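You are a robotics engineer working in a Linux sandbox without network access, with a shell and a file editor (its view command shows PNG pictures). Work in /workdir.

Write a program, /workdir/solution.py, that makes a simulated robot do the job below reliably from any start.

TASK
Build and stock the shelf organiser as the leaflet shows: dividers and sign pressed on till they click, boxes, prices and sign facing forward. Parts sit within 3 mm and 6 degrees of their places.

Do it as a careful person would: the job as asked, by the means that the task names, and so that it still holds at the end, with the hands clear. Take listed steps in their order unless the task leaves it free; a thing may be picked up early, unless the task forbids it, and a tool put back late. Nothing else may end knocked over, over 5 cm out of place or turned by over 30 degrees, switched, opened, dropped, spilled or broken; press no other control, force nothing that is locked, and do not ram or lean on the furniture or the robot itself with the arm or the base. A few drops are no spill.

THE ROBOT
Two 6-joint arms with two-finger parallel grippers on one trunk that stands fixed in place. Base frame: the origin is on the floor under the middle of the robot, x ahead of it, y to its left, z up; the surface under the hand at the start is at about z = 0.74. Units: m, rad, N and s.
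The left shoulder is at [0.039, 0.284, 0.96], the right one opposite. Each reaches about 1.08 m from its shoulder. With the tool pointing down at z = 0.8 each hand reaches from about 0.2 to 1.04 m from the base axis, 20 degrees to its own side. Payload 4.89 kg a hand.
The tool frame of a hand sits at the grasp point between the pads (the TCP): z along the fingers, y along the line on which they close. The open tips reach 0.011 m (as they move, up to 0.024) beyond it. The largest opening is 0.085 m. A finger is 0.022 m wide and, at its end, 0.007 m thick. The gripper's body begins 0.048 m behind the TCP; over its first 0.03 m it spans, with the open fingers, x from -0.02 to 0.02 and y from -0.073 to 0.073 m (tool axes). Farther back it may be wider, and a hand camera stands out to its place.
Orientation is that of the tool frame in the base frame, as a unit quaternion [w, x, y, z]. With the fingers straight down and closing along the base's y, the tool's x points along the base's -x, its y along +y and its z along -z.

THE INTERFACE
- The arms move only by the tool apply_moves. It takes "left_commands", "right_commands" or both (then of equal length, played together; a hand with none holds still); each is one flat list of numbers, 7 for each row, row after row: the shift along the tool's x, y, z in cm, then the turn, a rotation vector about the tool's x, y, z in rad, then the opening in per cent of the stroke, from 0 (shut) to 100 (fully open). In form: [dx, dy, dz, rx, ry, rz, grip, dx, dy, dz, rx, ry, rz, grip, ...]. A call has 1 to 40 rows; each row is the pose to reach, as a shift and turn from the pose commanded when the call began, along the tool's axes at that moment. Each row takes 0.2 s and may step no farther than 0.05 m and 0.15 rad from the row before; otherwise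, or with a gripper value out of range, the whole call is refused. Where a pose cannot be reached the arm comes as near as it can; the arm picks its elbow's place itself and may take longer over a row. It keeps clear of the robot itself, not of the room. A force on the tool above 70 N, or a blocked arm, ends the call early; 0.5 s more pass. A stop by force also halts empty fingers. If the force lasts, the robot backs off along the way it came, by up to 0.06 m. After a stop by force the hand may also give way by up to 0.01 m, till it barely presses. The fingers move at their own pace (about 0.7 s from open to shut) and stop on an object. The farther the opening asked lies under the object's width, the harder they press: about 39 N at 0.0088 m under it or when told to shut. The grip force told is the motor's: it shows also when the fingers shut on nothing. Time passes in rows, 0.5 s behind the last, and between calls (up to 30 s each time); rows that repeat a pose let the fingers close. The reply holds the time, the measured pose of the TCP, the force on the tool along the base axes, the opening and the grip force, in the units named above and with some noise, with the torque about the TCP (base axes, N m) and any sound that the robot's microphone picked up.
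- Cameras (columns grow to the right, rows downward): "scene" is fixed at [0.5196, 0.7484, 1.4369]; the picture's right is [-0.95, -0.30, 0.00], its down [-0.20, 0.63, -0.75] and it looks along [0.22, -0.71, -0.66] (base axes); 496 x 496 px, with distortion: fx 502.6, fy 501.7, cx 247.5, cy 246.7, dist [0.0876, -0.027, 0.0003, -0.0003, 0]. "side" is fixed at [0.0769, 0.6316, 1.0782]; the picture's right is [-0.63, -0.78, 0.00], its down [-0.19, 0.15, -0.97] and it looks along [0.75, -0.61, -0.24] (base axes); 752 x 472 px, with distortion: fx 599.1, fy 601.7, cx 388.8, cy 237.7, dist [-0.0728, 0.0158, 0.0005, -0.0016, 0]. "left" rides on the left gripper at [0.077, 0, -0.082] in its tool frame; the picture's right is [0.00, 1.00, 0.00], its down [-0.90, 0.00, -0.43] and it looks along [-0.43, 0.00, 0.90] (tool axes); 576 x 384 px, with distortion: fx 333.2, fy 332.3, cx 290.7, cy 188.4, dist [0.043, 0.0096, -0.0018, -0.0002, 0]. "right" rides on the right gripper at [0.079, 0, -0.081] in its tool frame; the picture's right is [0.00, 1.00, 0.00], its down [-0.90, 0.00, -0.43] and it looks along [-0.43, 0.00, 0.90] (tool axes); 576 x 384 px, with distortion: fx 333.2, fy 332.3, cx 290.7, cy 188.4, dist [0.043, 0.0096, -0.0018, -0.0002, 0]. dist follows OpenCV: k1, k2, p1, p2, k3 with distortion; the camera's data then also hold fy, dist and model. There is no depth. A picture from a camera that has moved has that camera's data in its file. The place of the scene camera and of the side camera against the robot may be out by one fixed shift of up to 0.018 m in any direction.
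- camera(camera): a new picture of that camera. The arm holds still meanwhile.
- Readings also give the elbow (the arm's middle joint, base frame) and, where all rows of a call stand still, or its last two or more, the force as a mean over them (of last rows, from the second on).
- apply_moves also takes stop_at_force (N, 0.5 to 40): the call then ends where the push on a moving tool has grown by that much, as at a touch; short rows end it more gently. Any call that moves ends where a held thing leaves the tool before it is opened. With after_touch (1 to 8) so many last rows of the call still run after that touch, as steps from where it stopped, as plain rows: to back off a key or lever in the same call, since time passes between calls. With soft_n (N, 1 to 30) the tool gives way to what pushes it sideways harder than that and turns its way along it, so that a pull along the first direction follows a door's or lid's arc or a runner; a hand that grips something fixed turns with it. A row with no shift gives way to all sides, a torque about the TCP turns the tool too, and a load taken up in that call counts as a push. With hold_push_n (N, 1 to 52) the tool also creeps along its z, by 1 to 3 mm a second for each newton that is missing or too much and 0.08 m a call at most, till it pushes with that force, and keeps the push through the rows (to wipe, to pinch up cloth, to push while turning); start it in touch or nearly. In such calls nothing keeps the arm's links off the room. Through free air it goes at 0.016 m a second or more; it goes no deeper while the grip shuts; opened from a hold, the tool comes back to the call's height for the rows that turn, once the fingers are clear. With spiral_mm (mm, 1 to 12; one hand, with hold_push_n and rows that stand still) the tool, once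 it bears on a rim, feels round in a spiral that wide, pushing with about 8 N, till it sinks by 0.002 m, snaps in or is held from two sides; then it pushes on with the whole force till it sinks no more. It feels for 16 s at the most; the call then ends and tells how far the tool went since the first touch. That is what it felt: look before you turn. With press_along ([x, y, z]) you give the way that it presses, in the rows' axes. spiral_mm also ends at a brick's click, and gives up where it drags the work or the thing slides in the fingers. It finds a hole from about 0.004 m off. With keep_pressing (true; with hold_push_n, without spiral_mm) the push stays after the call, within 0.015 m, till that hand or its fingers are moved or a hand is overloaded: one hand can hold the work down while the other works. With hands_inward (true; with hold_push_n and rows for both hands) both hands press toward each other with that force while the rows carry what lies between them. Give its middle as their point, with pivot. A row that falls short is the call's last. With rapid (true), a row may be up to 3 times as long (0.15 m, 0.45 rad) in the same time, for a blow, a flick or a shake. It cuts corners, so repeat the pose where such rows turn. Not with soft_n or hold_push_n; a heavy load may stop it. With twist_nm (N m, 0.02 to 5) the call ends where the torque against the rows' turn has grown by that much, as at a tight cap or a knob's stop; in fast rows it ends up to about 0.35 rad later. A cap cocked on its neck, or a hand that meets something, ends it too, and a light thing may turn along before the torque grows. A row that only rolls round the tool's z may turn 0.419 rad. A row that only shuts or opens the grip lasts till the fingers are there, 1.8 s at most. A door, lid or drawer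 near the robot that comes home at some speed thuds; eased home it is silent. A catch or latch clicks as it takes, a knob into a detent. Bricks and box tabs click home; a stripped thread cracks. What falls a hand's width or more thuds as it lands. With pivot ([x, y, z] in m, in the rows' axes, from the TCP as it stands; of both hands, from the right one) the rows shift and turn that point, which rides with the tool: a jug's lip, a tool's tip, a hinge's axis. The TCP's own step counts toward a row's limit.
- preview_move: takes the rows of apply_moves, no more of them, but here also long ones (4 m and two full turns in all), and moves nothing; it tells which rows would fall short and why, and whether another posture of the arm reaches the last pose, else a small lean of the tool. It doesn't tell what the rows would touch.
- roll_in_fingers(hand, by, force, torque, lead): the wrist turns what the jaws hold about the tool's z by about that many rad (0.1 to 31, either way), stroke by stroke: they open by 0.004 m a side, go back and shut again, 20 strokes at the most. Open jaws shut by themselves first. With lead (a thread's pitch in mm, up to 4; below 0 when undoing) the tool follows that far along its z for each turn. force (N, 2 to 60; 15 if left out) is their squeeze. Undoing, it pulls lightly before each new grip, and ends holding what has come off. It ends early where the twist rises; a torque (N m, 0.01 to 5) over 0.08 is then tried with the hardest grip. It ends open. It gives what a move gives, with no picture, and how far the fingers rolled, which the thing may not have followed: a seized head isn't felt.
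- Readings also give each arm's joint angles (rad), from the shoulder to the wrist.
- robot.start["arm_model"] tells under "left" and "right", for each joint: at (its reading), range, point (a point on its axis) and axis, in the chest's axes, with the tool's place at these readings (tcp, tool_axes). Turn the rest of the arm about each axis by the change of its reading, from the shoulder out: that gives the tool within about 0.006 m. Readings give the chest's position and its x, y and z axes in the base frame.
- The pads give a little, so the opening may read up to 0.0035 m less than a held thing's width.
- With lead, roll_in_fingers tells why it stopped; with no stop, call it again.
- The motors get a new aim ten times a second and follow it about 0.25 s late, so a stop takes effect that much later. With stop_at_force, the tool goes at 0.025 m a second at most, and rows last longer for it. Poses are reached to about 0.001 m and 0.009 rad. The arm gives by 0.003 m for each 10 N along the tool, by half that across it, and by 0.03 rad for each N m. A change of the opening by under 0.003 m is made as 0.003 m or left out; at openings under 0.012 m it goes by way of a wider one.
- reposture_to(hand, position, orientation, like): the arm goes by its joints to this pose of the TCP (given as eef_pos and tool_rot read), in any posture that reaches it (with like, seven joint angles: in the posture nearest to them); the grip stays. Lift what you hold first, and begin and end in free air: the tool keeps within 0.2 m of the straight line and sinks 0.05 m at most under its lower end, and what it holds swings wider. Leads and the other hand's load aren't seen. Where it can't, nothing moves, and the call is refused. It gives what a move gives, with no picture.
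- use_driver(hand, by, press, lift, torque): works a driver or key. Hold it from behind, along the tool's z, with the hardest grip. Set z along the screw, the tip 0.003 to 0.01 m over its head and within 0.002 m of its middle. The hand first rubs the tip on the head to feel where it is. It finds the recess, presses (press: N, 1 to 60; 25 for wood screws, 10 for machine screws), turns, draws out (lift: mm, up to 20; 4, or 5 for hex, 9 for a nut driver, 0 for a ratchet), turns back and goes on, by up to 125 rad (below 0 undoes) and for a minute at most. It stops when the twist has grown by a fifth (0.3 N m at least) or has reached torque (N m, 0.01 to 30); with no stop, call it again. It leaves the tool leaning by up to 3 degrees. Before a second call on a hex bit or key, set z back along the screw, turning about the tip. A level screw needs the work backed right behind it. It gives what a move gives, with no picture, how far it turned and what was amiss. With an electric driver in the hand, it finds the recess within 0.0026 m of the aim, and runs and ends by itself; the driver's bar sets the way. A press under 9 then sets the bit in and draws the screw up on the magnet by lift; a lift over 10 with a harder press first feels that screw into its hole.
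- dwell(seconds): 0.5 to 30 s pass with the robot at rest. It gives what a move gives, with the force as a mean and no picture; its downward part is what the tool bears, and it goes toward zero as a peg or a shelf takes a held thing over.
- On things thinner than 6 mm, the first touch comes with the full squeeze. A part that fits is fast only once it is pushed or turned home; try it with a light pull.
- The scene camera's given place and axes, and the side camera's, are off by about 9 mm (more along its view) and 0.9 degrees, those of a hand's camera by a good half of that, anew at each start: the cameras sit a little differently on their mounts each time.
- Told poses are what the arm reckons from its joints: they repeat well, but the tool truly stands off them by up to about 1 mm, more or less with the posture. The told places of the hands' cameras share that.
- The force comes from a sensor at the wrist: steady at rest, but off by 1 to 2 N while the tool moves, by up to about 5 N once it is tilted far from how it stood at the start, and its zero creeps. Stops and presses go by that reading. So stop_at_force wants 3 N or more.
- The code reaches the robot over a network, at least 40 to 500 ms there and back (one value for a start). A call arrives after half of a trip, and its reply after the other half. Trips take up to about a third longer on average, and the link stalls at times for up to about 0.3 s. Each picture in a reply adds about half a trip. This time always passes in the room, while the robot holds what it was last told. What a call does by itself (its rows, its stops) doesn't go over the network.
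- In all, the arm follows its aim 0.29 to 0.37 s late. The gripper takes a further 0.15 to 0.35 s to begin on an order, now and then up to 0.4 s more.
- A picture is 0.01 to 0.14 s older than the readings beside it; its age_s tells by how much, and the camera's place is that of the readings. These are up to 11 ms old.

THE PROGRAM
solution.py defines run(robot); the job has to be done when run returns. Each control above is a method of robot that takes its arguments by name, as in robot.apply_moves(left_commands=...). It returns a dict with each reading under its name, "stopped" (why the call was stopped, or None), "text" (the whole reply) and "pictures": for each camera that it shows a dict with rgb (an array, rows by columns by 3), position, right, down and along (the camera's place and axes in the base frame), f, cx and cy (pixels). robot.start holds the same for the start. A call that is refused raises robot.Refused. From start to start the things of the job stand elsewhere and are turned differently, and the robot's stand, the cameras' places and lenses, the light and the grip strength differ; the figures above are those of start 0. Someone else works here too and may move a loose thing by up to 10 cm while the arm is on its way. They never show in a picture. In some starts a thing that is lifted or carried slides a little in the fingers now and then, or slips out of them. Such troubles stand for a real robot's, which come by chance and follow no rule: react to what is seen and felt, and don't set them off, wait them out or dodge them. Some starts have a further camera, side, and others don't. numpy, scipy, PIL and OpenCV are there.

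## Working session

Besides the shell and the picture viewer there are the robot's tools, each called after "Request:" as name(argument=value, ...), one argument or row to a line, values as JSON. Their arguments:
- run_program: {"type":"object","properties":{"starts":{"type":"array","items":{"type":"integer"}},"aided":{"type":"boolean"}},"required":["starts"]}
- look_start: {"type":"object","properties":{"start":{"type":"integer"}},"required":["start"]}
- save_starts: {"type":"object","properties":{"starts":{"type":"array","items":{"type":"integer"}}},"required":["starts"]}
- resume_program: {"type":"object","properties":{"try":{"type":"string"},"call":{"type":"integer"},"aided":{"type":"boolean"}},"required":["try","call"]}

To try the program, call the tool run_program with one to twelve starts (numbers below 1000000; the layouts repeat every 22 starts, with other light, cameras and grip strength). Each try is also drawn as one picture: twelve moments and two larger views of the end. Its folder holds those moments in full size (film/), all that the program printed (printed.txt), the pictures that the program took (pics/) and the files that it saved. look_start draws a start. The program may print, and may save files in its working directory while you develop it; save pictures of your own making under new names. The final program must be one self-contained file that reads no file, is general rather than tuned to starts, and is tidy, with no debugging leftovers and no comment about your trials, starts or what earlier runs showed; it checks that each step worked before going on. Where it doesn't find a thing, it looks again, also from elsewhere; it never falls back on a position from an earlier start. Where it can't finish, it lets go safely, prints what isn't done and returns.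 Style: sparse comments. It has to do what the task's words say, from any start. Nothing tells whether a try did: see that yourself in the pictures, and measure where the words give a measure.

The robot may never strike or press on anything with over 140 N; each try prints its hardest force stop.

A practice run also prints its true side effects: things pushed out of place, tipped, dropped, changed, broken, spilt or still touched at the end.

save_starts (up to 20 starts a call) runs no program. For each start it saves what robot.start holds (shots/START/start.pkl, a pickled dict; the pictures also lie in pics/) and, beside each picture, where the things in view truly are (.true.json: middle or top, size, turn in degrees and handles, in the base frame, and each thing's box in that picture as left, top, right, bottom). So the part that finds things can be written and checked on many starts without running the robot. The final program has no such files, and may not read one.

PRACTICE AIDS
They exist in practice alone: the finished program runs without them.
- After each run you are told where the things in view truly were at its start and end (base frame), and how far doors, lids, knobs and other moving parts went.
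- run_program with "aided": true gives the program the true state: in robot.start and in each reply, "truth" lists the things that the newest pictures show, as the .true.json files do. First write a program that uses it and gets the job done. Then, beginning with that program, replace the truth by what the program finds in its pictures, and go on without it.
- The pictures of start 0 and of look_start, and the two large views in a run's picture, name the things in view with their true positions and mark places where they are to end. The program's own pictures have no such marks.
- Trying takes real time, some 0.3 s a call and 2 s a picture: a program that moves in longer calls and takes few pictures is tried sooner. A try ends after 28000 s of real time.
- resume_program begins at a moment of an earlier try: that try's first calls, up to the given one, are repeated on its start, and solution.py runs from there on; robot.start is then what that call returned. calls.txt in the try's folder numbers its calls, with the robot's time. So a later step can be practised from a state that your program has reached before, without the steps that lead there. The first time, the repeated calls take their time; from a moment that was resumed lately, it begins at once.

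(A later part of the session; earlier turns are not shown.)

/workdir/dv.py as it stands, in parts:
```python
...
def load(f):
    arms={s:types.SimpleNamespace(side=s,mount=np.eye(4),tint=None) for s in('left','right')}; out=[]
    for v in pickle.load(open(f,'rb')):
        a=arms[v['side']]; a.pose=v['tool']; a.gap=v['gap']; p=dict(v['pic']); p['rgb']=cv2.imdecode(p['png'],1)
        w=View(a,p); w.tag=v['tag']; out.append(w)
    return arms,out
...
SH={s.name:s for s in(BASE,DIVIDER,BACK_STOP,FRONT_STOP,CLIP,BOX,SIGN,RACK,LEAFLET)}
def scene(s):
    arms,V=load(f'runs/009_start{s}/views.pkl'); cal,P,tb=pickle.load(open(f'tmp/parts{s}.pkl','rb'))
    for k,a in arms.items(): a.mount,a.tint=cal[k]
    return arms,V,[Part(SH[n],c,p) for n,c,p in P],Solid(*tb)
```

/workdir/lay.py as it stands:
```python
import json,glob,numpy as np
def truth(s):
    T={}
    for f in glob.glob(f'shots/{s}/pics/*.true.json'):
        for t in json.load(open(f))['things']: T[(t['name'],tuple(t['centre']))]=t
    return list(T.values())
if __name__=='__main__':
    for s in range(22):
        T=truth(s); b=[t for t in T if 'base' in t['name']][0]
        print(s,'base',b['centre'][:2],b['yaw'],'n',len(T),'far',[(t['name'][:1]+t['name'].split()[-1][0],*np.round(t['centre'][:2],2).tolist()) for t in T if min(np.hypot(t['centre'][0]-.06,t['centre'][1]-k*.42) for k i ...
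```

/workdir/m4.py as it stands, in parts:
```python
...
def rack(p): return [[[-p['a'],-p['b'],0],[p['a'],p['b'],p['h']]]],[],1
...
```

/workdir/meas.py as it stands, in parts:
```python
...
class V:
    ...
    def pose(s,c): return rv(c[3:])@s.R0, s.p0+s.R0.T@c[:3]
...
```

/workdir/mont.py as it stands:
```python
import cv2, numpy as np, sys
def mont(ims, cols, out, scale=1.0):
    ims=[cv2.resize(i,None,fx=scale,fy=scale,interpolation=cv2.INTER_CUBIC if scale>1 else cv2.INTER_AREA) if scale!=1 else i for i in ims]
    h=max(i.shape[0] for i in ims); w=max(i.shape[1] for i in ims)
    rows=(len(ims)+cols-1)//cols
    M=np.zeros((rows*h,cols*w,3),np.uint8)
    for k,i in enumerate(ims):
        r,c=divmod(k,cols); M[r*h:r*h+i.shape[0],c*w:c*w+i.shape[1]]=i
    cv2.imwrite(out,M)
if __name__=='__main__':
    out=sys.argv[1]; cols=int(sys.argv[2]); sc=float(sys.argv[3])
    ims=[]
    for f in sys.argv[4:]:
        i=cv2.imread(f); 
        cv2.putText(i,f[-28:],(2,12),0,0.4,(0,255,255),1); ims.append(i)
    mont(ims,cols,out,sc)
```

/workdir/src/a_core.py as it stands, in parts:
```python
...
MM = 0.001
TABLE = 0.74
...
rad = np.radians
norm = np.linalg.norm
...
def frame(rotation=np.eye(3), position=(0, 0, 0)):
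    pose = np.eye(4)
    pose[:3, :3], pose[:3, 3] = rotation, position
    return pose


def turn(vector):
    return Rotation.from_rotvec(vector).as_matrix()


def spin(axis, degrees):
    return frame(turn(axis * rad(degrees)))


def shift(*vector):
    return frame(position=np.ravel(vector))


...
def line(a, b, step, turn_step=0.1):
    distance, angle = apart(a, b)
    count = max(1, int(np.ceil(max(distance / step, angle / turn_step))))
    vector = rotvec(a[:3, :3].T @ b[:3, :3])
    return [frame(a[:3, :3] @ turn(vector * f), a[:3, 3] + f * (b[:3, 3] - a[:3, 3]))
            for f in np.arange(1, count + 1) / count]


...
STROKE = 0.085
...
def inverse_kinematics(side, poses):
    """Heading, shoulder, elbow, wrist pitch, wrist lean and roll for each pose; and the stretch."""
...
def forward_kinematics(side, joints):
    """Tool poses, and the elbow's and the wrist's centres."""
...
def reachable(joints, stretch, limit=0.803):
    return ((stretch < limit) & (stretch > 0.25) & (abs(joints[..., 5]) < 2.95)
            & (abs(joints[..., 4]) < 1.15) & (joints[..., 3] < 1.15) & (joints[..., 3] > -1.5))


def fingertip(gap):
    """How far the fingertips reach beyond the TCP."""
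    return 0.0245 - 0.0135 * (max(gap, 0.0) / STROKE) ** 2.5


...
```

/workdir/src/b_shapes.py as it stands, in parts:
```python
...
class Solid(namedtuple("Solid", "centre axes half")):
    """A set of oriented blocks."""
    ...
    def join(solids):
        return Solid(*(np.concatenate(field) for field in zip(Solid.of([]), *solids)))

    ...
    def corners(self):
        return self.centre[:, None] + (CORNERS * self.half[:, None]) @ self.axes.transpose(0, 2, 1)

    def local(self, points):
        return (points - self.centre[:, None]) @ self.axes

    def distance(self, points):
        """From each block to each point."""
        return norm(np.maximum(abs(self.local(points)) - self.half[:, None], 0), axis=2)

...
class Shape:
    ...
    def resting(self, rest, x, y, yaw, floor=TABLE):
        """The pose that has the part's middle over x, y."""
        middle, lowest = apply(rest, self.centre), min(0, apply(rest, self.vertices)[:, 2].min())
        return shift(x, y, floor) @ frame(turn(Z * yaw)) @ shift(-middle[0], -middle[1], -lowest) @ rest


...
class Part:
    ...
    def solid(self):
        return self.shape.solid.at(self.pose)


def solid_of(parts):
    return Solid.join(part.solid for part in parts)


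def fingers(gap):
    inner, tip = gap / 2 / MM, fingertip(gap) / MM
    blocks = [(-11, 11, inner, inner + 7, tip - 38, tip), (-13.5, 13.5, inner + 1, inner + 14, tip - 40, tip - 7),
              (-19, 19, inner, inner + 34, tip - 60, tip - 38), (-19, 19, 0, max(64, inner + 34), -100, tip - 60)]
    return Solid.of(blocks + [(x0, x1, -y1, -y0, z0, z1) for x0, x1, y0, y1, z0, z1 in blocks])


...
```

View /workdir/start0/pics/000_scene.png

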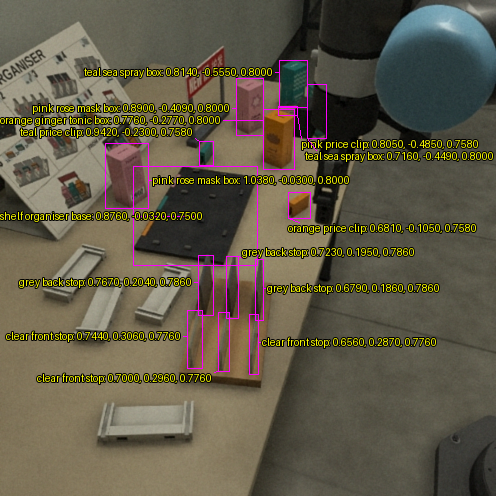

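```bash
cd /workdir && ls runs runs/009_start0 tmp | head -120; python3 lay.py; cat showv.py
```

```text
runs:
003_start2
004_start1
005_start1
006_start2
007_start2
008_start14
009_start0
009_start1
009_start10
009_start2
009_start3
009_start4
009_start5
009_start6
009_start7
009_start8
009_start9

runs/009_start0:
calls.txt
film
film.png
pics
printed.txt
solution.py
views.pkl

tmp:
a.png
a10.png
a6.png
b.png
c.png
cal0.pkl
cal1.pkl
cal10.pkl
cal2.pkl
cal3.pkl
cal4.pkl
cal5.pkl
cal6.pkl
cal7.pkl
cal8.pkl
cal9.pkl
cam_l1.pkl
cam_r1.pkl
col.py
o1
o2
parts0.pkl
parts1.pkl
parts10.pkl
parts2.pkl
parts3.pkl
parts4.pkl
parts5.pkl
parts6.pkl
parts7.pkl
parts8.pkl
parts9.pkl
survey.py
t.py
0 base [0.876, -0.032] 95.0 n 16 far [('pb', 1.04, -0.03)]
1 base [0.762, 0.111] -14.0 n 16 far [('pb', 0.97, 0.0), ('tb', 1.06, -0.17)]
2 base [0.845, 0.07] -90.0 n 16 far []
3 base [0.845, 0.1] -90.0 n 16 far [('pc', 1.02, -0.34)]
4 base [0.897, 0.041] -115.0 n 16 far []
5 base [0.821, 0.114] 179.0 n 16 far [('tb', 1.02, -0.28), ('tb', 1.0, -0.05)]
6 base [0.878, 0.047] 21.0 n 16 far [('tb', 1.03, -0.15)]
7 base [0.809, 0.084] -94.0 n 16 far [('pb', 1.0, 0.06), ('ob', 0.97, -0.04)]
8 base [0.88, 0.01] 174.0 n 16 far [('ob', 1.08, -0.42)]
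9 base [0.878, -0.111] -9.0 n 16 far []
10 base [0.826, 0.091] -89.0 n 16 far [('pb', 1.02, -0.27), ('tb', 1.03, 0.03)]
11 base [0.862, 0.117] -91.0 n 16 far [('tb', 1.08, -0.19)]
12 base [0.827, -0.02] -101.0 n 16 far [('pb', 1.0, -0.06)]
13 base [0.888, -0.047] 97.0 n 16 far []
14 base [0.912, 0.011] 176.0 n 16 far [('sb', 0.91, 0.01), ('pb', 0.94, -0.17)]
15 base [0.859, 0.094] -98.0 n 16 far [('tb', 1.01, 0.05)]
16 base [0.84, 0.095] 90.0 n 16 far [('pb', 1.08, -0.18)]
17 base [0.875, 0.107] -15.0 n 16 far [('tb', 1.02, -0.15)]
18 base [0.848, 0.052] -91.0 n 16 far [('ob', 1.0, -0.05)]
19 base [0.851, -0.049] -91.0 n 16 far [('ob', 1.06, -0.36)]
20 base [0.866, 0.087] 167.0 n 16 far [('ob', 1.02, -0.2)]
21 base [0.87, -0.009] -91.0 n 16 far [('tb', 1.06, -0.28), ('ob', 1.06, -0.13)]
import sys,pickle,cv2
from mont import mont
V=pickle.load(open(sys.argv[1],'rb')); idx=eval(sys.argv[2]) if len(sys.argv)>2 else range(len(V))
ims=[]
for k in idx:
    i=cv2.imdecode(V[k]['pic']['png'],1)[...,::-1].copy(); cv2.putText(i,f"{k} {V[k]['side']} {V[k]['tag']}",(2,16),0,0.6,(0,255,255),1); ims.append(i)
mont(ims,int(sys.argv[3]) if len(sys.argv)>3 else 4,'tmp/a.png',float(sys.argv[4]) if len(sys.argv)>4 else 0.8)
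```

```bash
cd /workdir && cat > topv.py <<'EOF'
from dv import *
COL={PINK:(200,130,255),TEAL:(160,160,0),ORANGE:(0,140,255),WHITE:(255,255,255),DARK:(60,60,60),WOOD:(20,80,130)}
def topview(parts,table,sc=400,extra=()):
    W,H=int(1.6*sc),int(.9*sc); im=np.full((H,W,3),150,np.uint8)
    def px(p): return np.stack([(0.8-p[...,1])*sc,(1.4-p[...,0])*sc],-1).round().astype(np.int32)
    cv2.fillConvexPoly(im,cv2.convexHull(px(table.corners()[0])),(120,170,200))
    for p in parts:
        if p.pose is None: continue
        for c in p.solid.corners():
            h=cv2.convexHull(px(c)); cv2.fillConvexPoly(im,h,COL.get(p.colour,(0,0,200))); cv2.polylines(im,[h],True,(0,0,0))
        if p.shape.marks: cv2.line(im,tuple(px(p.middle)),tuple(px(p.middle-p.pose[:3,1]*(p.shape.size[1]/2+.02))),(0,255,0),1)
    for s in extra:
        for c in s.corners(): cv2.polylines(im,[cv2.convexHull(px(c))],True,(255,0,0))
    for k in(1,-1): cv2.circle(im,tuple(px(np.array([.06,.42*k]))),int(.92*sc),(255,0,0),1)
    return im
if __name__=='__main__':
    ims=[]
    for s in range(11):
        cal,P,tb=pickle.load(open(f'tmp/parts{s}.pkl','rb'))
        im=topview([Part(SH[n],c,p) for n,c,p in P],Solid(*tb),340); cv2.putText(im,str(s),(4,20),0,.7,(0,0,255),2); ims.append(im)
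    mont(ims,3,'tmp/a.png',1)
EOF
python3 topv.py; cat mont.py; cat runs/009_start0/printed.txt | head -20; ls runs/004_start1
```

```text
import cv2, numpy as np, sys
def mont(ims, cols, out, scale=1.0):
    ims=[cv2.resize(i,None,fx=scale,fy=scale,interpolation=cv2.INTER_CUBIC if scale>1 else cv2.INTER_AREA) if scale!=1 else i for i in ims]
    h=max(i.shape[0] for i in ims); w=max(i.shape[1] for i in ims)
    rows=(len(ims)+cols-1)//cols
    M=np.zeros((rows*h,cols*w,3),np.uint8)
    for k,i in enumerate(ims):
        r,c=divmod(k,cols); M[r*h:r*h+i.shape[0],c*w:c*w+i.shape[1]]=i
    cv2.imwrite(out,M)
if __name__=='__main__':
    out=sys.argv[1]; cols=int(sys.argv[2]); sc=float(sys.argv[3])
    ims=[]
    for f in sys.argv[4:]:
        i=cv2.imread(f); 
        cv2.putText(i,f[-28:],(2,12),0,0.4,(0,255,255),1); ims.append(i)
    mont(ims,cols,out,sc)
left cal None 1.14 0.0044
right cal None 1.02 0.0025
b0.pkl
b0.png
b1.pkl
b1.png
b2.pkl
b2.png
b3.pkl
b3.png
b4.pkl
b4.png
b5.pkl
b5.png
b6.pkl
b6.png
calls.txt
dl0.pkl
dl0.png
dl1.pkl
dl1.png
dl2.pkl
dl2.png
dl3.pkl
dl3.png
dl4.pkl
dl4.png
dl5.pkl
dl5.png
dl6.pkl
dl6.png
dl7.pkl
dl7.png
dl8.pkl
dl8.png
ds0.pkl
ds0.png
ds1.pkl
ds1.png
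ds2.pkl
ds2.png
ds3.pkl
ds3.png
ds4.pkl
ds4.png
ds5.pkl
ds5.png
ds6.pkl
ds6.png
ds7.pkl
ds7.png
film
film.png
ov.pkl
ov.png
pics
printed.txt
r0.pkl
r0.png
r1.pkl
r1.png
r2.pkl
r2.png
r3.pkl
r3.png
r4.pkl
r4.png
r5.pkl
r5.png
r6.pkl
r6.png
solution.py
```

View /workdir/tmp/a.png

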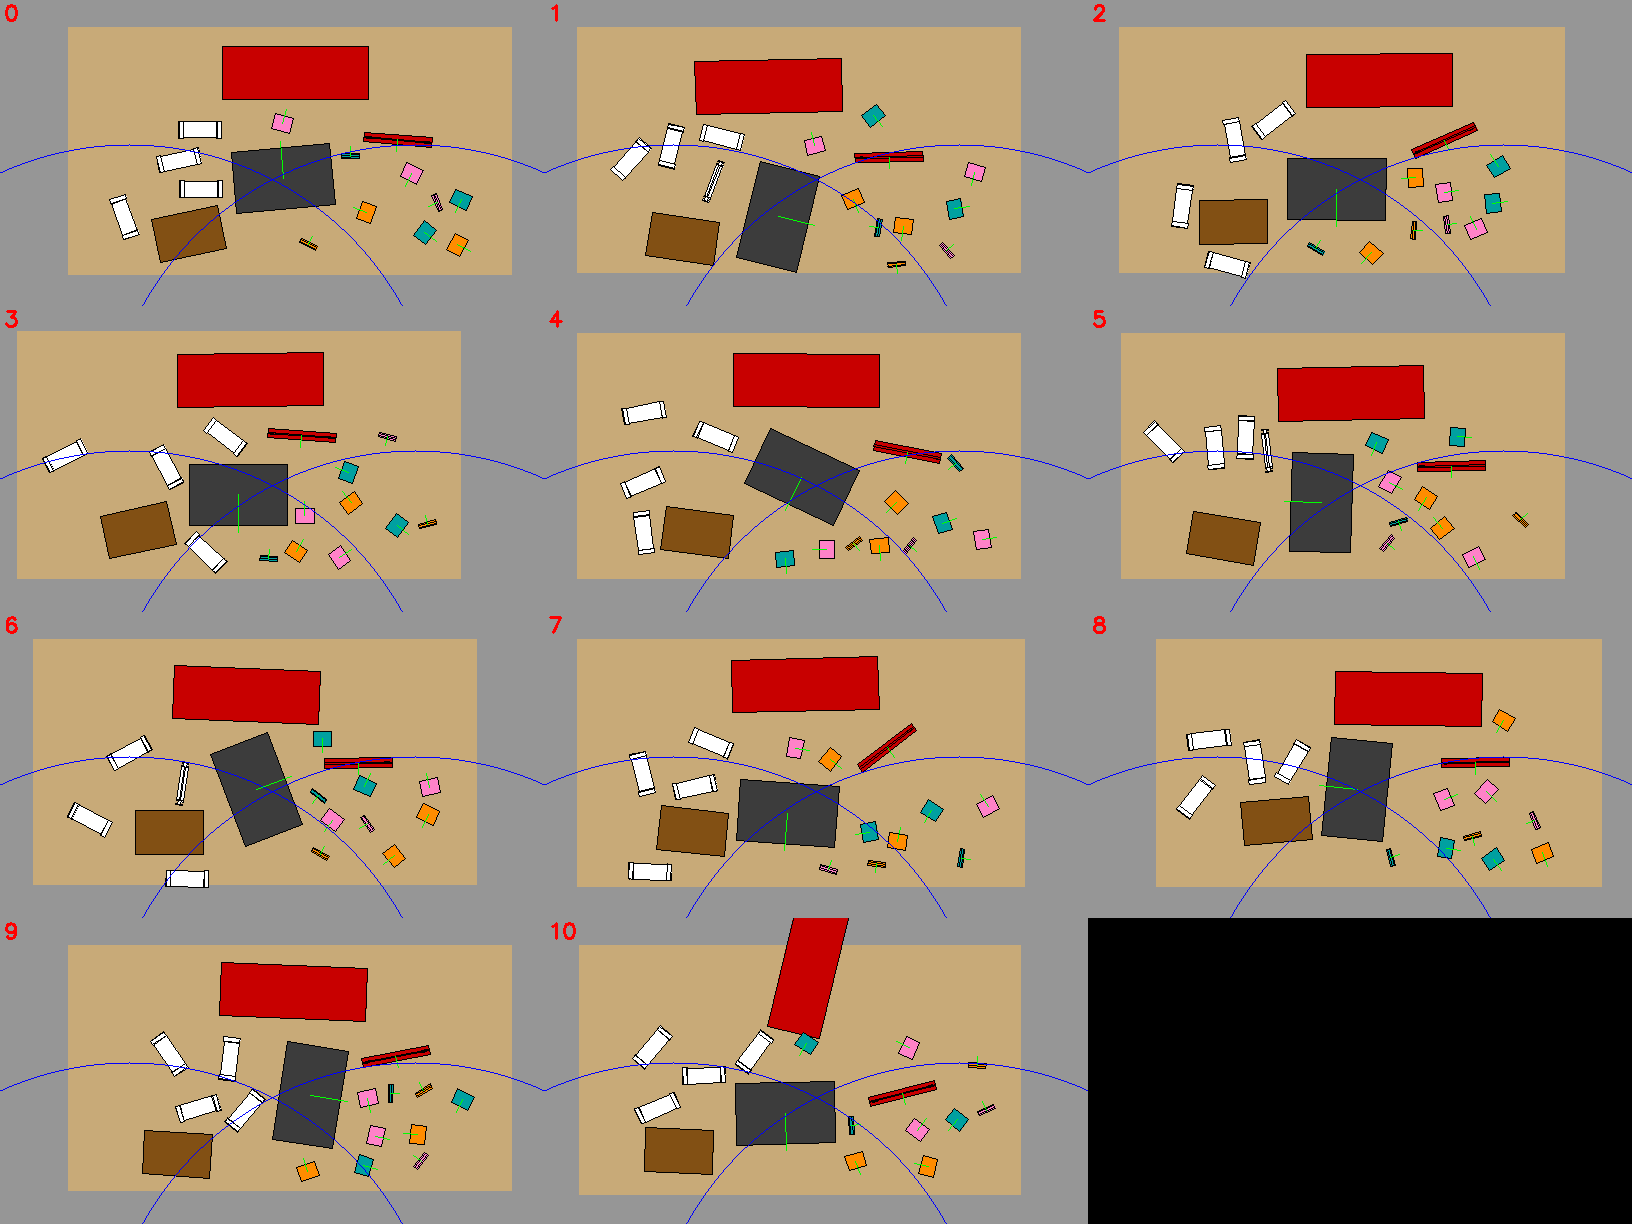

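```bash
cd /workdir && python3 - <<'EOF'
import pickle
s=pickle.load(open('shots/2/start.pkl','rb'))
print([k for k in s])
for j in s['arm_model']['left']['joints'] if 'joints' in s['arm_model']['left'] else s['arm_model']['left'].items(): print(j)
EOF
cat > src/d_plan.py <<'EOF'


# ---------------------------------------------------------------- clearance

def gaps(moving, poses, fixed, reach=0.02):
    """For each pose of the moving solid, its least gap to the fixed one, up to the reach."""
    centres = moving.centre @ poses[:, :3, :3].transpose(0, 2, 1) + poses[:, None, :3, 3]
    distances = fixed.distance(centres.reshape(-1, 3)).reshape((-1,) + centres.shape[:2])
    block, pose, piece = np.nonzero(distances < norm(moving.half, axis=1) + reach)
    a, b = poses[pose, :3, :3] @ moving.axes[piece], fixed.axes[block]
    rows_a, rows_b = a.transpose(0, 2, 1), b.transpose(0, 2, 1)
    axes = np.concatenate([rows_a, rows_b, np.cross(rows_a[:, :, None], rows_b[:, None]).reshape(-1, 9, 3)], 1)
    free = (abs(axes @ (centres[pose, piece] - fixed.centre[block])[..., None])
            - abs(axes @ a) @ moving.half[piece, :, None] - abs(axes @ b) @ fixed.half[block, :, None])[..., 0]
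    length = norm(axes, axis=2)
    least = np.full(len(poses), reach)
    np.minimum.at(least, pose, np.where(length > 1e-3, free / np.maximum(length, 1e-3), -1).max(1))
    return least


def hand(gap):
    return Solid.join([fingers(gap), HAND_BODY])


def limbs(side, joints):
    """Points along the forearm and the wrist."""
    poses, (elbow, wrist, bend, flange) = forward_kinematics(side, joints)[0], \
        np.moveaxis(forward_kinematics(side, joints)[1], -2, 0)
    return np.stack([(2 * elbow + wrist) / 3, (elbow + 2 * wrist) / 3, wrist, (wrist + bend) / 2, bend, flange,
                     flange + 0.06 * poses[..., :3, 2]], -2)


LIMB_RADIUS = np.array([0.055, 0.055, 0.065, 0.06, 0.062, 0.062, 0.055])


def room(side, joints, moving, fixed):
    """For each posture, the least gap between the fixed solid and the arm with what it moves."""
    points = limbs(side, joints)
    arm = fixed.distance(points.reshape(-1, 3)).min(0).reshape(points.shape[:2]) - LIMB_RADIUS
    walls = 0.85 - abs(points[..., 1])
    return np.minimum(gaps(moving, forward_kinematics(side, joints)[0], fixed), np.minimum(arm, walls).min(1))


def route(side, start, goal, moving, fixed):
    """Joint waypoints between two postures that keep clear, as low as that allows; or None."""
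    ends = forward_kinematics(side, np.array([start, goal]))[0]
    snug = np.minimum(room(side, np.array([start, goal]), moving, fixed), 12 * MM) - 1.5 * MM

    def clear(waypoints):
        joints = np.concatenate([np.linspace(a, b, 3 + int(abs((b - a) * [80, 80, 50, 35, 35, 15]).max()))
                                 for a, b in zip(waypoints, waypoints[1:])])
        poses = forward_kinematics(side, joints)[0]
        away = norm(poses[:, None, :3, 3] - ends[:, :3, 3], axis=2)
        wanted = np.minimum((snug + 0.2 * away).min(1), 18 * MM)
        return all((room(side, joints[k::4], moving, fixed) >= wanted[k::4]).all() for k in (2, 0, 1, 3) if k < len(joints))

    def raised(joints, height):
        poses = forward_kinematics(side, joints)[0]
        above, stretch = inverse_kinematics(side, shift(0, 0, height) @ poses)
        return above if reachable(above, stretch) else joints - height / 0.8 * np.eye(6)[1]

    heights = sorted(itertools.product((0, 0.03, 0.07, 0.12, 0.18, 0.26), repeat=2), key=sum)
    for first, second in heights:
        waypoints = [start] + [raised(start, first)] * (first > 0) + [raised(goal, second)] * (second > 0) + [goal]
        if clear(waypoints):
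            return waypoints
    chance = np.random.default_rng(0)
    for _ in range(60):
        first, second = (raised(end, chance.uniform(0.05, 0.25)) + chance.normal(size=6) * [0.06, 0, 0, 0.1, 0.1, 0.2]
                         for end in (start, goal))
        middle = raised((first + second) / 2, chance.uniform(0, 0.15))
        if clear([start, first, middle, second, goal]):
            return [start, first, middle, second, goal]
    return None


# ---------------------------------------------------------------- grasps

Grasp = namedtuple("Grasp", "pose width opening back cost fitting")
LEANS = (0, 15, -15, 30, -30, 45, -45, 60, -60)


def pinches(shape, axis, up, floor, width, leans=LEANS, cost=0.0, fitting=0, spare=16):
    """Grasps that close along the axis and come from about the way up, with their tips at the floor point.

    Those that lean by less than the fitting angle may set the part in its place.
    """
    width, opening = width * MM, min(STROKE, (width + spare) * MM)
    for lean, sign in itertools.product(leans, (1, -1)):
        way = -turn(axis * rad(lean)) @ up
        pad = np.array(floor) * MM + up * (11 * abs(np.sin(rad(lean))) + 10 * np.cos(rad(lean))) * MM
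        pose = frame(np.array([np.cross(sign * axis, way), sign * axis, way]).T, pad + way * (10 * MM - fingertip(width)))
        grasp = Grasp(pose, width, opening, 0.06, cost + (lean / 50) ** 2, abs(lean) < fitting)
        if (gaps(hand(opening), approach(pose, grasp), shape.solid).min() > 1.5 * MM
                and gaps(hand(width + MM), pose[None], shape.solid)[0] > 0):
            yield grasp


def approach(tool, grasp):
    return np.array([tool @ shift(0, 0, -f * grasp.back) for f in np.linspace(0, 1, 5)])


def stop_grasps(shape):
    top = shape.size[2] / MM
    yield from pinches(shape, Y, Z, (0, 0, top - 27), 5, fitting=50)
    yield from pinches(shape, X, Y, (0, -0.7, top - 20), 74, (0, 15, 30, 45), cost=2, fitting=90)


def divider_grasps(shape):
    yield from pinches(shape, Y, Z, (0, 0, 17), 4, fitting=50)
    for end in (-56.1, 56.1):
        yield from pinches(shape, X, Z, (end, 0, 22), 14.2, (0,), cost=1)
        for face in (1, -1):
            yield from pinches(shape, X, face * Y, (end, face * 3.5, 34), 14.2, cost=0.5)
    for face in (1, -1):
        yield from pinches(shape, Z, face * Y, (0, -face * 6, 23), 46, cost=0.5)
    yield from pinches(shape, Y, -Z, (0, 0, 20), 20, cost=1)


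def clip_grasps(shape):
    yield from pinches(shape, Y, Z, (0, 0, 14), 14, fitting=65)
    yield from pinches(shape, X, Z, (0, 0, 14), 52, cost=0.7, fitting=65)
    for up in (Y, -Y):
        yield from pinches(shape, X, up, (0, -4 * up[1], 22), 52, cost=1)
        yield from pinches(shape, Z, up, (0, -4 * up[1], 18), 36, cost=1)
    yield from pinches(shape, X, -Z, (0, 0, 22), 52, cost=1)


def box_grasps(shape):
    for axis, width, across in ((X, 54, Y), (Y, 44, X)):
        yield from pinches(shape, axis, Z, (0, 0, 88), width, LEANS + (70, -70), fitting=65, spare=20)
        yield from pinches(shape, axis, -Z, (0, 0, 32), width, (45, -45), cost=1, spare=20)
        for up in (across, -across):
            yield from pinches(shape, axis, up, (*(-10 * up[:2]), 60), width, (0, 30, -30, 55, -55), cost=1, spare=20)


def sign_grasps(shape):
    yield from pinches(shape, Y, Z, (0, 0, 148), 4, fitting=65)
    for side in (-1, 1):
        yield from pinches(shape, Y, Z, (60 * side, 0, 148), 4, cost=1.5)
        for face in (1, -1):
            yield from pinches(shape, X, face * Y, (85.2 * side, -face * 11, 95), 13.5, (0, 20, -20, 35, -35, 50, -50), cost=2)


GRASPS = {shape: list(grasps(shape)) for shape, grasps in (
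    (DIVIDER, divider_grasps), (BACK_STOP, stop_grasps), (FRONT_STOP, stop_grasps), (CLIP, clip_grasps),
    (BOX, box_grasps), (SIGN, sign_grasps))}


# ---------------------------------------------------------------- planning transfers

SIDES = ("left", "right")
Station = namedtuple("Station", "pose rise")
Leg = namedtuple("Leg", "side grasp station")
HOP = 15 * MM * Z


def strain(side, tools):
    """The cost of working at these tool poses; infinite where the arm cannot."""
    joints, stretch = inverse_kinematics(side, tools)
    cost = (np.maximum(stretch - 0.76, 0) / 0.04) ** 2 + 1.5 * (1 + tools[..., 2, 2]) + 0.05 * joints[..., 5] ** 2
    return np.where(reachable(joints, stretch, 0.798), cost, np.inf)


def station_costs(side, grasps, stations):
    """The strain of each grasp at each station."""
    poses, rises = (np.array(field) for field in zip(*stations))
    tools = poses @ np.array([grasp.pose for grasp in grasps])[:, None]
    lifted, backed = tools.copy(), tools.copy()
    lifted[..., :3, 3] += rises
    backed[..., :3, 3] -= tools[..., :3, 2] * np.array([grasp.back for grasp in grasps])[:, None, None]
    costs = np.max([strain(side, poses) for poses in (tools, lifted, backed)], 0)
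    return np.where(tools[..., 2, 2] < -0.3, costs, np.inf)


def leeway(side, grasp, station, fixed):
    """The least gap that the arm leaves while it takes or leaves a part there."""
    tool = station.pose @ grasp.pose
    lift = np.array([shift(f * station.rise) @ tool for f in (0, 0.5, 1)])
    return min(room(side, inverse_kinematics(side, poses)[0], hand(gap), fixed).min()
               for poses, gap in ((approach(tool, grasp), grasp.opening), (lift, grasp.width)))


def plan(shape, start, spots, goals, fixed, fitting, shunned=()):
    """The cheapest legs from the start to one of the goals, with new grasps at spots on the way; or None."""
    grasps, stations = GRASPS[shape], [start, *spots, *goals]
    costs = np.array([station_costs(side, grasps, stations) for side in SIDES])
    costs += np.array([grasp.cost for grasp in grasps])[:, None] / 2 + 1.5
    costs[:, :, 1:] += np.array([norm(station.pose[:3, 3] - start.pose[:3, 3]) for station in stations[1:]])
    if fitting:
        costs[:, [not grasp.fitting for grasp in grasps], -len(goals):] = np.inf
    for side, grasp in shunned:
        costs[SIDES.index(side), [other is grasp for other in grasps], 0] += 4
    checked = set()
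    while True:
        values = [np.r_[np.full(len(stations) - len(goals), np.inf), np.zeros(len(goals))]]
        for _ in range(4):
            onward = (costs + values[-1]).min(2, keepdims=True)
            values.append(np.minimum(values[-1], (costs + onward).min((0, 1))))
        if np.isinf(values[-1][0]):
            return None
        legs, uses, here = [], [], 0
        for value in values[-2::-1]:
            if here >= len(stations) - len(goals):
                break
            total = costs[:, :, here, None] + costs + value
            arm, grasp, there = np.unravel_index(total.argmin(), total.shape)
            legs.append(Leg(SIDES[arm], grasps[grasp], stations[there]))
            uses += [(arm, grasp, here), (arm, grasp, there)]
            here = there
        fresh = set(uses) - checked
        if not fresh:
            return legs
        for arm, grasp, station in fresh:
            gap = leeway(SIDES[arm], grasps[grasp], stations[station], fixed)
            costs[arm, grasp, station] += np.inf if gap < 2 * MM else max(0, 1 - gap / (10 * MM))
        checked |= fresh


def free_spots(part, table, fixed, count=14):
    """Stations on the bare table, well spread, with the part upright or as it rests now."""
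    shape = part.shape
    points = np.array([(x, y, TABLE + 0.03) for x in np.arange(0.5, 0.92, 0.02) for y in np.arange(-0.62, 0.63, 0.02)])
    span = norm(shape.size[:2]) / 2 if part.pose[2, 2] > 0.9 else shape.radius
    inside = (table.half[0, :2] - abs(table.local(points)[0, :, :2])).min(1) - span
    flat = Solid.join([fixed.at(shift(0, 0, height)) for height in (0.02, -0.04, -0.1)])
    merit = np.minimum(np.minimum(flat.distance(points).min(0) - span, 2 * inside), 0.1)
    rests = [UPRIGHT] + [rest for rest in shape.rests[1:] if rest[2, :3] @ part.pose[2, :3] > 0.9 or part.pose[2, 2] < -0.9]
    spots = []
    for _ in range(count):
        best = (merit - 0.02 * norm(points - (0.7, 0, TABLE), axis=1)).argmax()
        if merit[best] < 0.02:
            break
        spots += [Station(shape.resting(rest, *points[best, :2], yaw), HOP)
                  for rest in rests for yaw in rad(np.arange(0, 360, 30))]
        merit[norm(points - points[best], axis=1) < 0.09] = -1
    return spots
EOF
cat > t5.py <<'EOF'
from dv import *
print({k.name:len(v) for k,v in GRASPS.items()})
def gdesc(g):
    y=np.abs(g.pose[:3,1]).argmax(); return f"{'xyz'[y]}{g.width*1000:.0f}{(-g.pose[:3,2]).round(1)}"
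def mm(*a): return shift(np.array(a)*MM)
for s in eval(sys.argv[1]):
    cal,P,tb=pickle.load(open(f'tmp/parts{s}.pkl','rb')); parts=[Part(SH[n],c,p) for n,c,p in P]; table=Solid(*tb)
    if s==10: parts.pop(1)
    base=parts[0]; rack=[p for p in parts if p.shape is RACK][0]
    k=1 if rack.pose[1,0]<0 else -1
    for sl in SLOTS: parts.append(Part(BACK_STOP if sl[0,3]*k>0 else FRONT_STOP,DARK,rack.pose@sl))
    of=lambda sh,c=None:[p for p in parts if p.shape is sh and c in(None,p.colour)]
    jobs=[(p,mm(x,-18,12)@spin(Z,90),16*MM*Z) for p,x in zip(of(DIVIDER),DIVIDER_X)]
    jobs+=[(p,mm(x,38,12),56*MM*Z) for p,x in zip(of(BACK_STOP),LANES.values())]
    jobs+=[(p,mm(x,-74,12),56*MM*Z) for p,x in zip(of(FRONT_STOP),LANES.values())]
    jobs+=[(of(CLIP,c)[0],mm(x,-74,50),34*MM*Z) for c,x in LANES.items()]
    jobs+=[(of(BOX,c)[0],mm(x,9,12),np.array([0,-10,58])*MM) for c,x in LANES.items()]
    jobs+=[(of(BOX,c)[1],mm(x,-40.5,12),np.array([0,-10,84])*MM) for c,x in LANES.items()]
    jobs+=[(of(SIGN)[0],mm(0,72,12),16*MM*Z)]
    out=[]; t0=time.time()
    for p,place,rise in jobs:
        others=solid_of([q for q in parts if q is not p]); stop=p.shape in(BACK_STOP,FRONT_STOP)
        goals=[Station(base.pose@place@a,base.pose[:3,:3]@rise) for a in p.shape.alike]
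        legs=plan(p.shape,Station(p.pose,HOP*(1.7 if stop else 1)),[] if stop else free_spots(p,table,others),goals,Solid.join([others,table]),True)
        out.append(p.shape.name[:2]+':'+('NONE' if legs is None else ''.join(l.side[0] for l in legs)+f"{np.degrees(np.arccos(min(1,-legs[-1].grasp.pose[2,2]))):.0f}"))
        p.pose=goals[0].pose
    print(s,round(time.time()-t0,1),' '.join(out))
EOF
timeout 550 python3 t5.py 'range(11)'
```

```text
['stopped', 'text', 't', 'left_eef_pos', 'left_tool_rot', 'left_ft_force', 'left_ft_torque', 'left_finger_gap', 'left_grasp_force', 'left_joint angles', 'left_elbow', 'right_eef_pos', 'right_tool_rot', 'right_ft_force', 'right_ft_torque', 'right_finger_gap', 'right_grasp_force', 'right_joint angles', 'right_elbow', 'chest position', 'chest axes', 'pictures', 'arm_model']
('at', [-0.03299, 0.17767, 0.0, 1.69908, 1.8785, 1.56957, -0.03403])
('range', [[-2.96706, 2.96706], [-1.65806, 1.95477], [0.0, 0.0], [0.03491, 2.86234], [-1.15192, 4.76475], [-2.96706, 2.96706], [-3.05433, 3.05433]])
('point', [[0.06, 0.42, 0.0], [0.0646, 0.2821, 0.0], [0.0646, 0.2821, 0.0], [0.1353, 0.4155, 0.4183], [0.5089, 0.4278, 0.3002], [0.5131, 0.3009, 0.3002], [0.6132, 0.3041, 0.2004]])
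('axis', [[0.0, 0.0, -1.0], [-0.0331, 0.9995, 0.0], [0.0, 0.0, 0.0], [-0.0331, 0.9995, 0.0], [0.0331, -0.9995, 0.0], [0.9995, 0.0331, 0.0017], [-0.0017, 0.0013, 1.0]])
('slides', [False, False, False, False, False, False, False])
('tcp', [0.6135, 0.3039, 0.0583])
('tool_axes', [[-1.0, 0.0009, -0.0017], [0.0009, 1.0, -0.0012], [0.0017, -0.0013, -1.0]])
{'divider': 140, 'back stop': 26, 'front stop': 26, 'price clip': 126, 'box': 76, 'sign': 100}
0 1.4 di:llr15 di:ll30 di:lll15 di:ll15 ba:r0 ba:l15 ba:l0 fr:NONE fr:NONE fr:l45 pr:NONE pr:rl60 pr:l45 bo:r0 bo:r15 bo:r15 bo:NONE bo:NONE bo:rl15 si:rr0
1 1.3 di:l0 di:ll0 di:lll0 di:ll15 ba:l0 ba:l0 ba:l0 fr:l0 fr:l0 fr:l0 pr:r0 pr:rr0 pr:l0 bo:l45 bo:NONE bo:r30 bo:r0 bo:r0 bo:r15 si:rl0
2 1.6 di:ll0 di:ll0 di:ll0 di:lll15 ba:l0 ba:l15 ba:l30 fr:l0 fr:l0 fr:l0 pr:rl15 pr:l0 pr:r0 bo:r30 bo:r30 bo:r15 bo:rl15 bo:r15 bo:r0 si:rl45
3 1.1 di:ll0 di:ll0 di:ll0 di:lll0 ba:l0 ba:l15 ba:l30 fr:l0 fr:l0 fr:l0 pr:rl0 pr:l0 pr:r0 bo:l15 bo:r30 bo:r15 bo:l0 bo:rr15 bo:l0 si:rl30
4 1.4 di:lll15 di:ll15 di:ll15 di:NONE ba:NONE ba:r30 ba:r45 fr:l0 fr:l0 fr:l0 pr:rl15 pr:r15 pr:NONE bo:rl15 bo:r30 bo:r15 bo:l15 bo:l15 bo:r0 si:r45
5 1.4 di:ll45 di:lll0 di:NONE di:l15 ba:l15 ba:l0 ba:l0 fr:l0 fr:l0 fr:l0 pr:l0 pr:l15 pr:r15 bo:rl30 bo:NONE bo:r0 bo:rl30 bo:ll0 bo:r15 si:r30
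6 1.2 di:ll0 di:lll15 di:l15 di:ll45 ba:l0 ba:l0 ba:l30 fr:l15 fr:l30 fr:NONE pr:rr0 pr:rr15 pr:r30 bo:r0 bo:r30 bo:rl30 bo:r0 bo:NONE bo:NONE si:rl15
7 1.6 di:ll15 di:ll0 di:ll0 di:lll0 ba:l0 ba:l0 ba:l15 fr:l0 fr:l0 fr:l0 pr:l0 pr:r0 pr:rl0 bo:l30 bo:r15 bo:l45 bo:r15 bo:l15 bo:r0 si:rl30
8 1.4 di:NONE di:NONE di:ll0 di:ll0 ba:r30 ba:l15 ba:l0 fr:l30 fr:l15 fr:l0 pr:rl30 pr:l15 pr:NONE bo:rl30 bo:r15 bo:NONE bo:NONE bo:NONE bo:r15 si:rr15
9 1.0 di:ll15 di:lr0 di:lr15 di:NONE ba:r15 ba:r15 ba:r30 fr:l15 fr:r30 fr:NONE pr:r15 pr:rr0 pr:r15 bo:r0 bo:r15 bo:r30 bo:r15 bo:r0 bo:NONE si:rr15
10 1.5 di:lll0 di:lll0 di:lll0 di:ll0 ba:l0 ba:l0 ba:l15 fr:l0 fr:l0 fr:l0 pr:rr15 pr:r15 pr:rr0 bo:r30 bo:r15 bo:r15 bo:rl15 bo:ll0 bo:r0 si:rl30
```

```bash
cd /workdir && cat runs/007_start2/calls.txt | tail -20; cat runs/008_start14/printed.txt | head -30 | cut -c1-700; python3 -c "
import pickle
s=pickle.load(open('shots/2/start.pkl','rb')); print(s['text'][:1500])"
```

```text
1 2.3 s apply_moves
2 5.0 s apply_moves
3 7.1 s apply_moves
4 8.0 s apply_moves
5 9.6 s apply_moves
6 10.5 s apply_moves
7 11.9 s apply_moves
8 13.3 s apply_moves
9 14.4 s apply_moves
10 16.2 s apply_moves
11 18.4 s apply_moves
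12 20.1 s apply_moves
13 21.8 s apply_moves
14 23.6 s apply_moves
15 25.7 s apply_moves
16 28.8 s apply_moves
17 30.1 s apply_moves
18 31.1 s apply_moves
19 33.0 s apply_moves
[0.7841, 0.0058, 0.779] [-0.3, -0.3, 0.1] [0.05, -0.03, 0.01] 0.0216 0.0
[0.7842, 0.0057, 0.7787] [-0.2, -0.4, 0.0] [0.06, -0.04, 0.01] 0.0216 0.0
[0.7842, 0.0057, 0.7788] [0.2, -0.1, 0.0] [0.06, -0.13, -0.05] 0.0067 42.5
[0.7842, 0.0057, 0.7788] [-0.4, -0.1, 0.4] [0.09, -0.13, -0.04] 0.0067 42.6
[0.7521, 0.0129, 0.7778] [10.8, -1.4, -0.3] [-0.09, -0.1, -0.39] 0.0072 42.4
[0.7204, 0.0119, 0.7785] [8.5, 0.9, -0.7] [-0.03, -0.25, -0.21] 0.0067 43.1
[0.6801, 0.0122, 0.7797] [9.6, 0.7, 0.0] [-0.05, -0.26, -0.08] 0.0067 42.5
[0.671, 0.0312, 0.7785] [6.1, -1.8, -0.5] [0.16, -0.18, 0.61] 0.0072 42.7
[0.6636, 0.0516, 0.7786] [6.2, -2.7, -1.0] [-0.1, -0.2, 0.61] 0.0076 42.9
[0.6572, 0.0723, 0.7786] [5.4, -2.7, -0.1] [-0.04, -0.15, 0.58] 0.0079 42.5
[0.6483, 0.0921, 0.7793] [7.1, -2.5, -1.5] [-0.16, -0.18, 0.57] 0.0084 42.8
[0.6407, 0.1114, 0.78] [6.5, -4.1, -1.1] [-0.14, -0.23, 0.54] 0.0089 42.9
stopped stopped in row 4 (left hand): the held thing left the tool; the commanded pose is now the measured one
[0.6348, 0.1235, 0.784] [-0.6, -0.1, 0.3] [-0.02, -0.11, -0.02] 0.0 34.7
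t: 0.0
left_eef_pos: [0.6134, 0.3037, 1.0183]
left_tool_rot: [0.001, 0.001, 1.0, -0.001]
left_ft_force: [0.0, 0.0, 0.0]
left_ft_torque: [0.0, 0.0, 0.0]
left_finger_gap: 0.0851
left_grasp_force: 0.0
left_joint angles: [-0.033, 0.178, 0.0, 1.7, 1.878, 1.569, -0.033]
left_elbow: [0.1359, 0.4151, 1.3782]
right_eef_pos: [0.6469, -0.2313, 1.0426]
right_tool_rot: [0.0, 0.001, 1.0, 0.002]
right_ft_force: [0.0, 0.0, 0.0]
right_ft_torque: [0.0, 0.0, 0.0]
right_finger_gap: 0.0851
right_grasp_force: 0.0
right_joint angles: [0.091, 0.283, 0.0, 1.503, 1.785, 1.567, 0.093]
right_elbow: [0.1769, -0.402, 1.3681]
chest position: [-0.0, 0.0001, 0.9601]
chest axes: [[1.0, -0.0004, 0.0], [0.0004, 1.0, 0.0], [0.0, 0.0, 1.0]]
```

```bash
cd /workdir && cat t1.py; python3 showv.py runs/009_start2/views.pkl '[1,3,4,5,8,13,14,15,16]' 3 0.8
```

```text
from dv import *
ims=[]
for s in range(11):
    arms,V=load(f'runs/009_start{s}/views.pkl'); t0=time.time()
    for a in arms.values(): a.tint=table_tint([v for v in V if v.arm is a and v.tag=='survey'])
    S=[v for v in V if v.tag=='survey']
    b=Part(BASE,DARK); r=search(b,S,Solid.of([]),((.65,-.4),(1.1,.4)),[UPRIGHT],1); b.pose=r[0][2]; facing(b,S,Solid.of([]))
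    T=[t for t in truth(s) if 'base' in t['name']][0]
    print(s,T['centre'],T['yaw'],'|',np.round(r[0][:2],2),desc(b.pose,BASE),round(time.time()-t0,1))
    for a in arms.values():
        c=b.at(b.pose); q=calibrate(a,c,[v for v in V if v.arm is a])
        print('   ',round(q,2),((c.middle-T['centre'])*1000).round(1)[:2],round(yaw(c.pose)-T['yaw'],1),(a.mount[:3,3]*1000).round(1),np.degrees(rotvec(a.mount[:3,:3])).round(2),round(time.time()-t0,1))
    pickle.dump(({k:(a.mount,a.tint) for k,a in arms.items()},c.pose),open(f'tmp/cal{s}.pkl','wb'))
    if s in(1,3,7,9): ims+=[classes(V[k]) for k in(2,13,16)]
mont(ims,3,'tmp/a.png')
```

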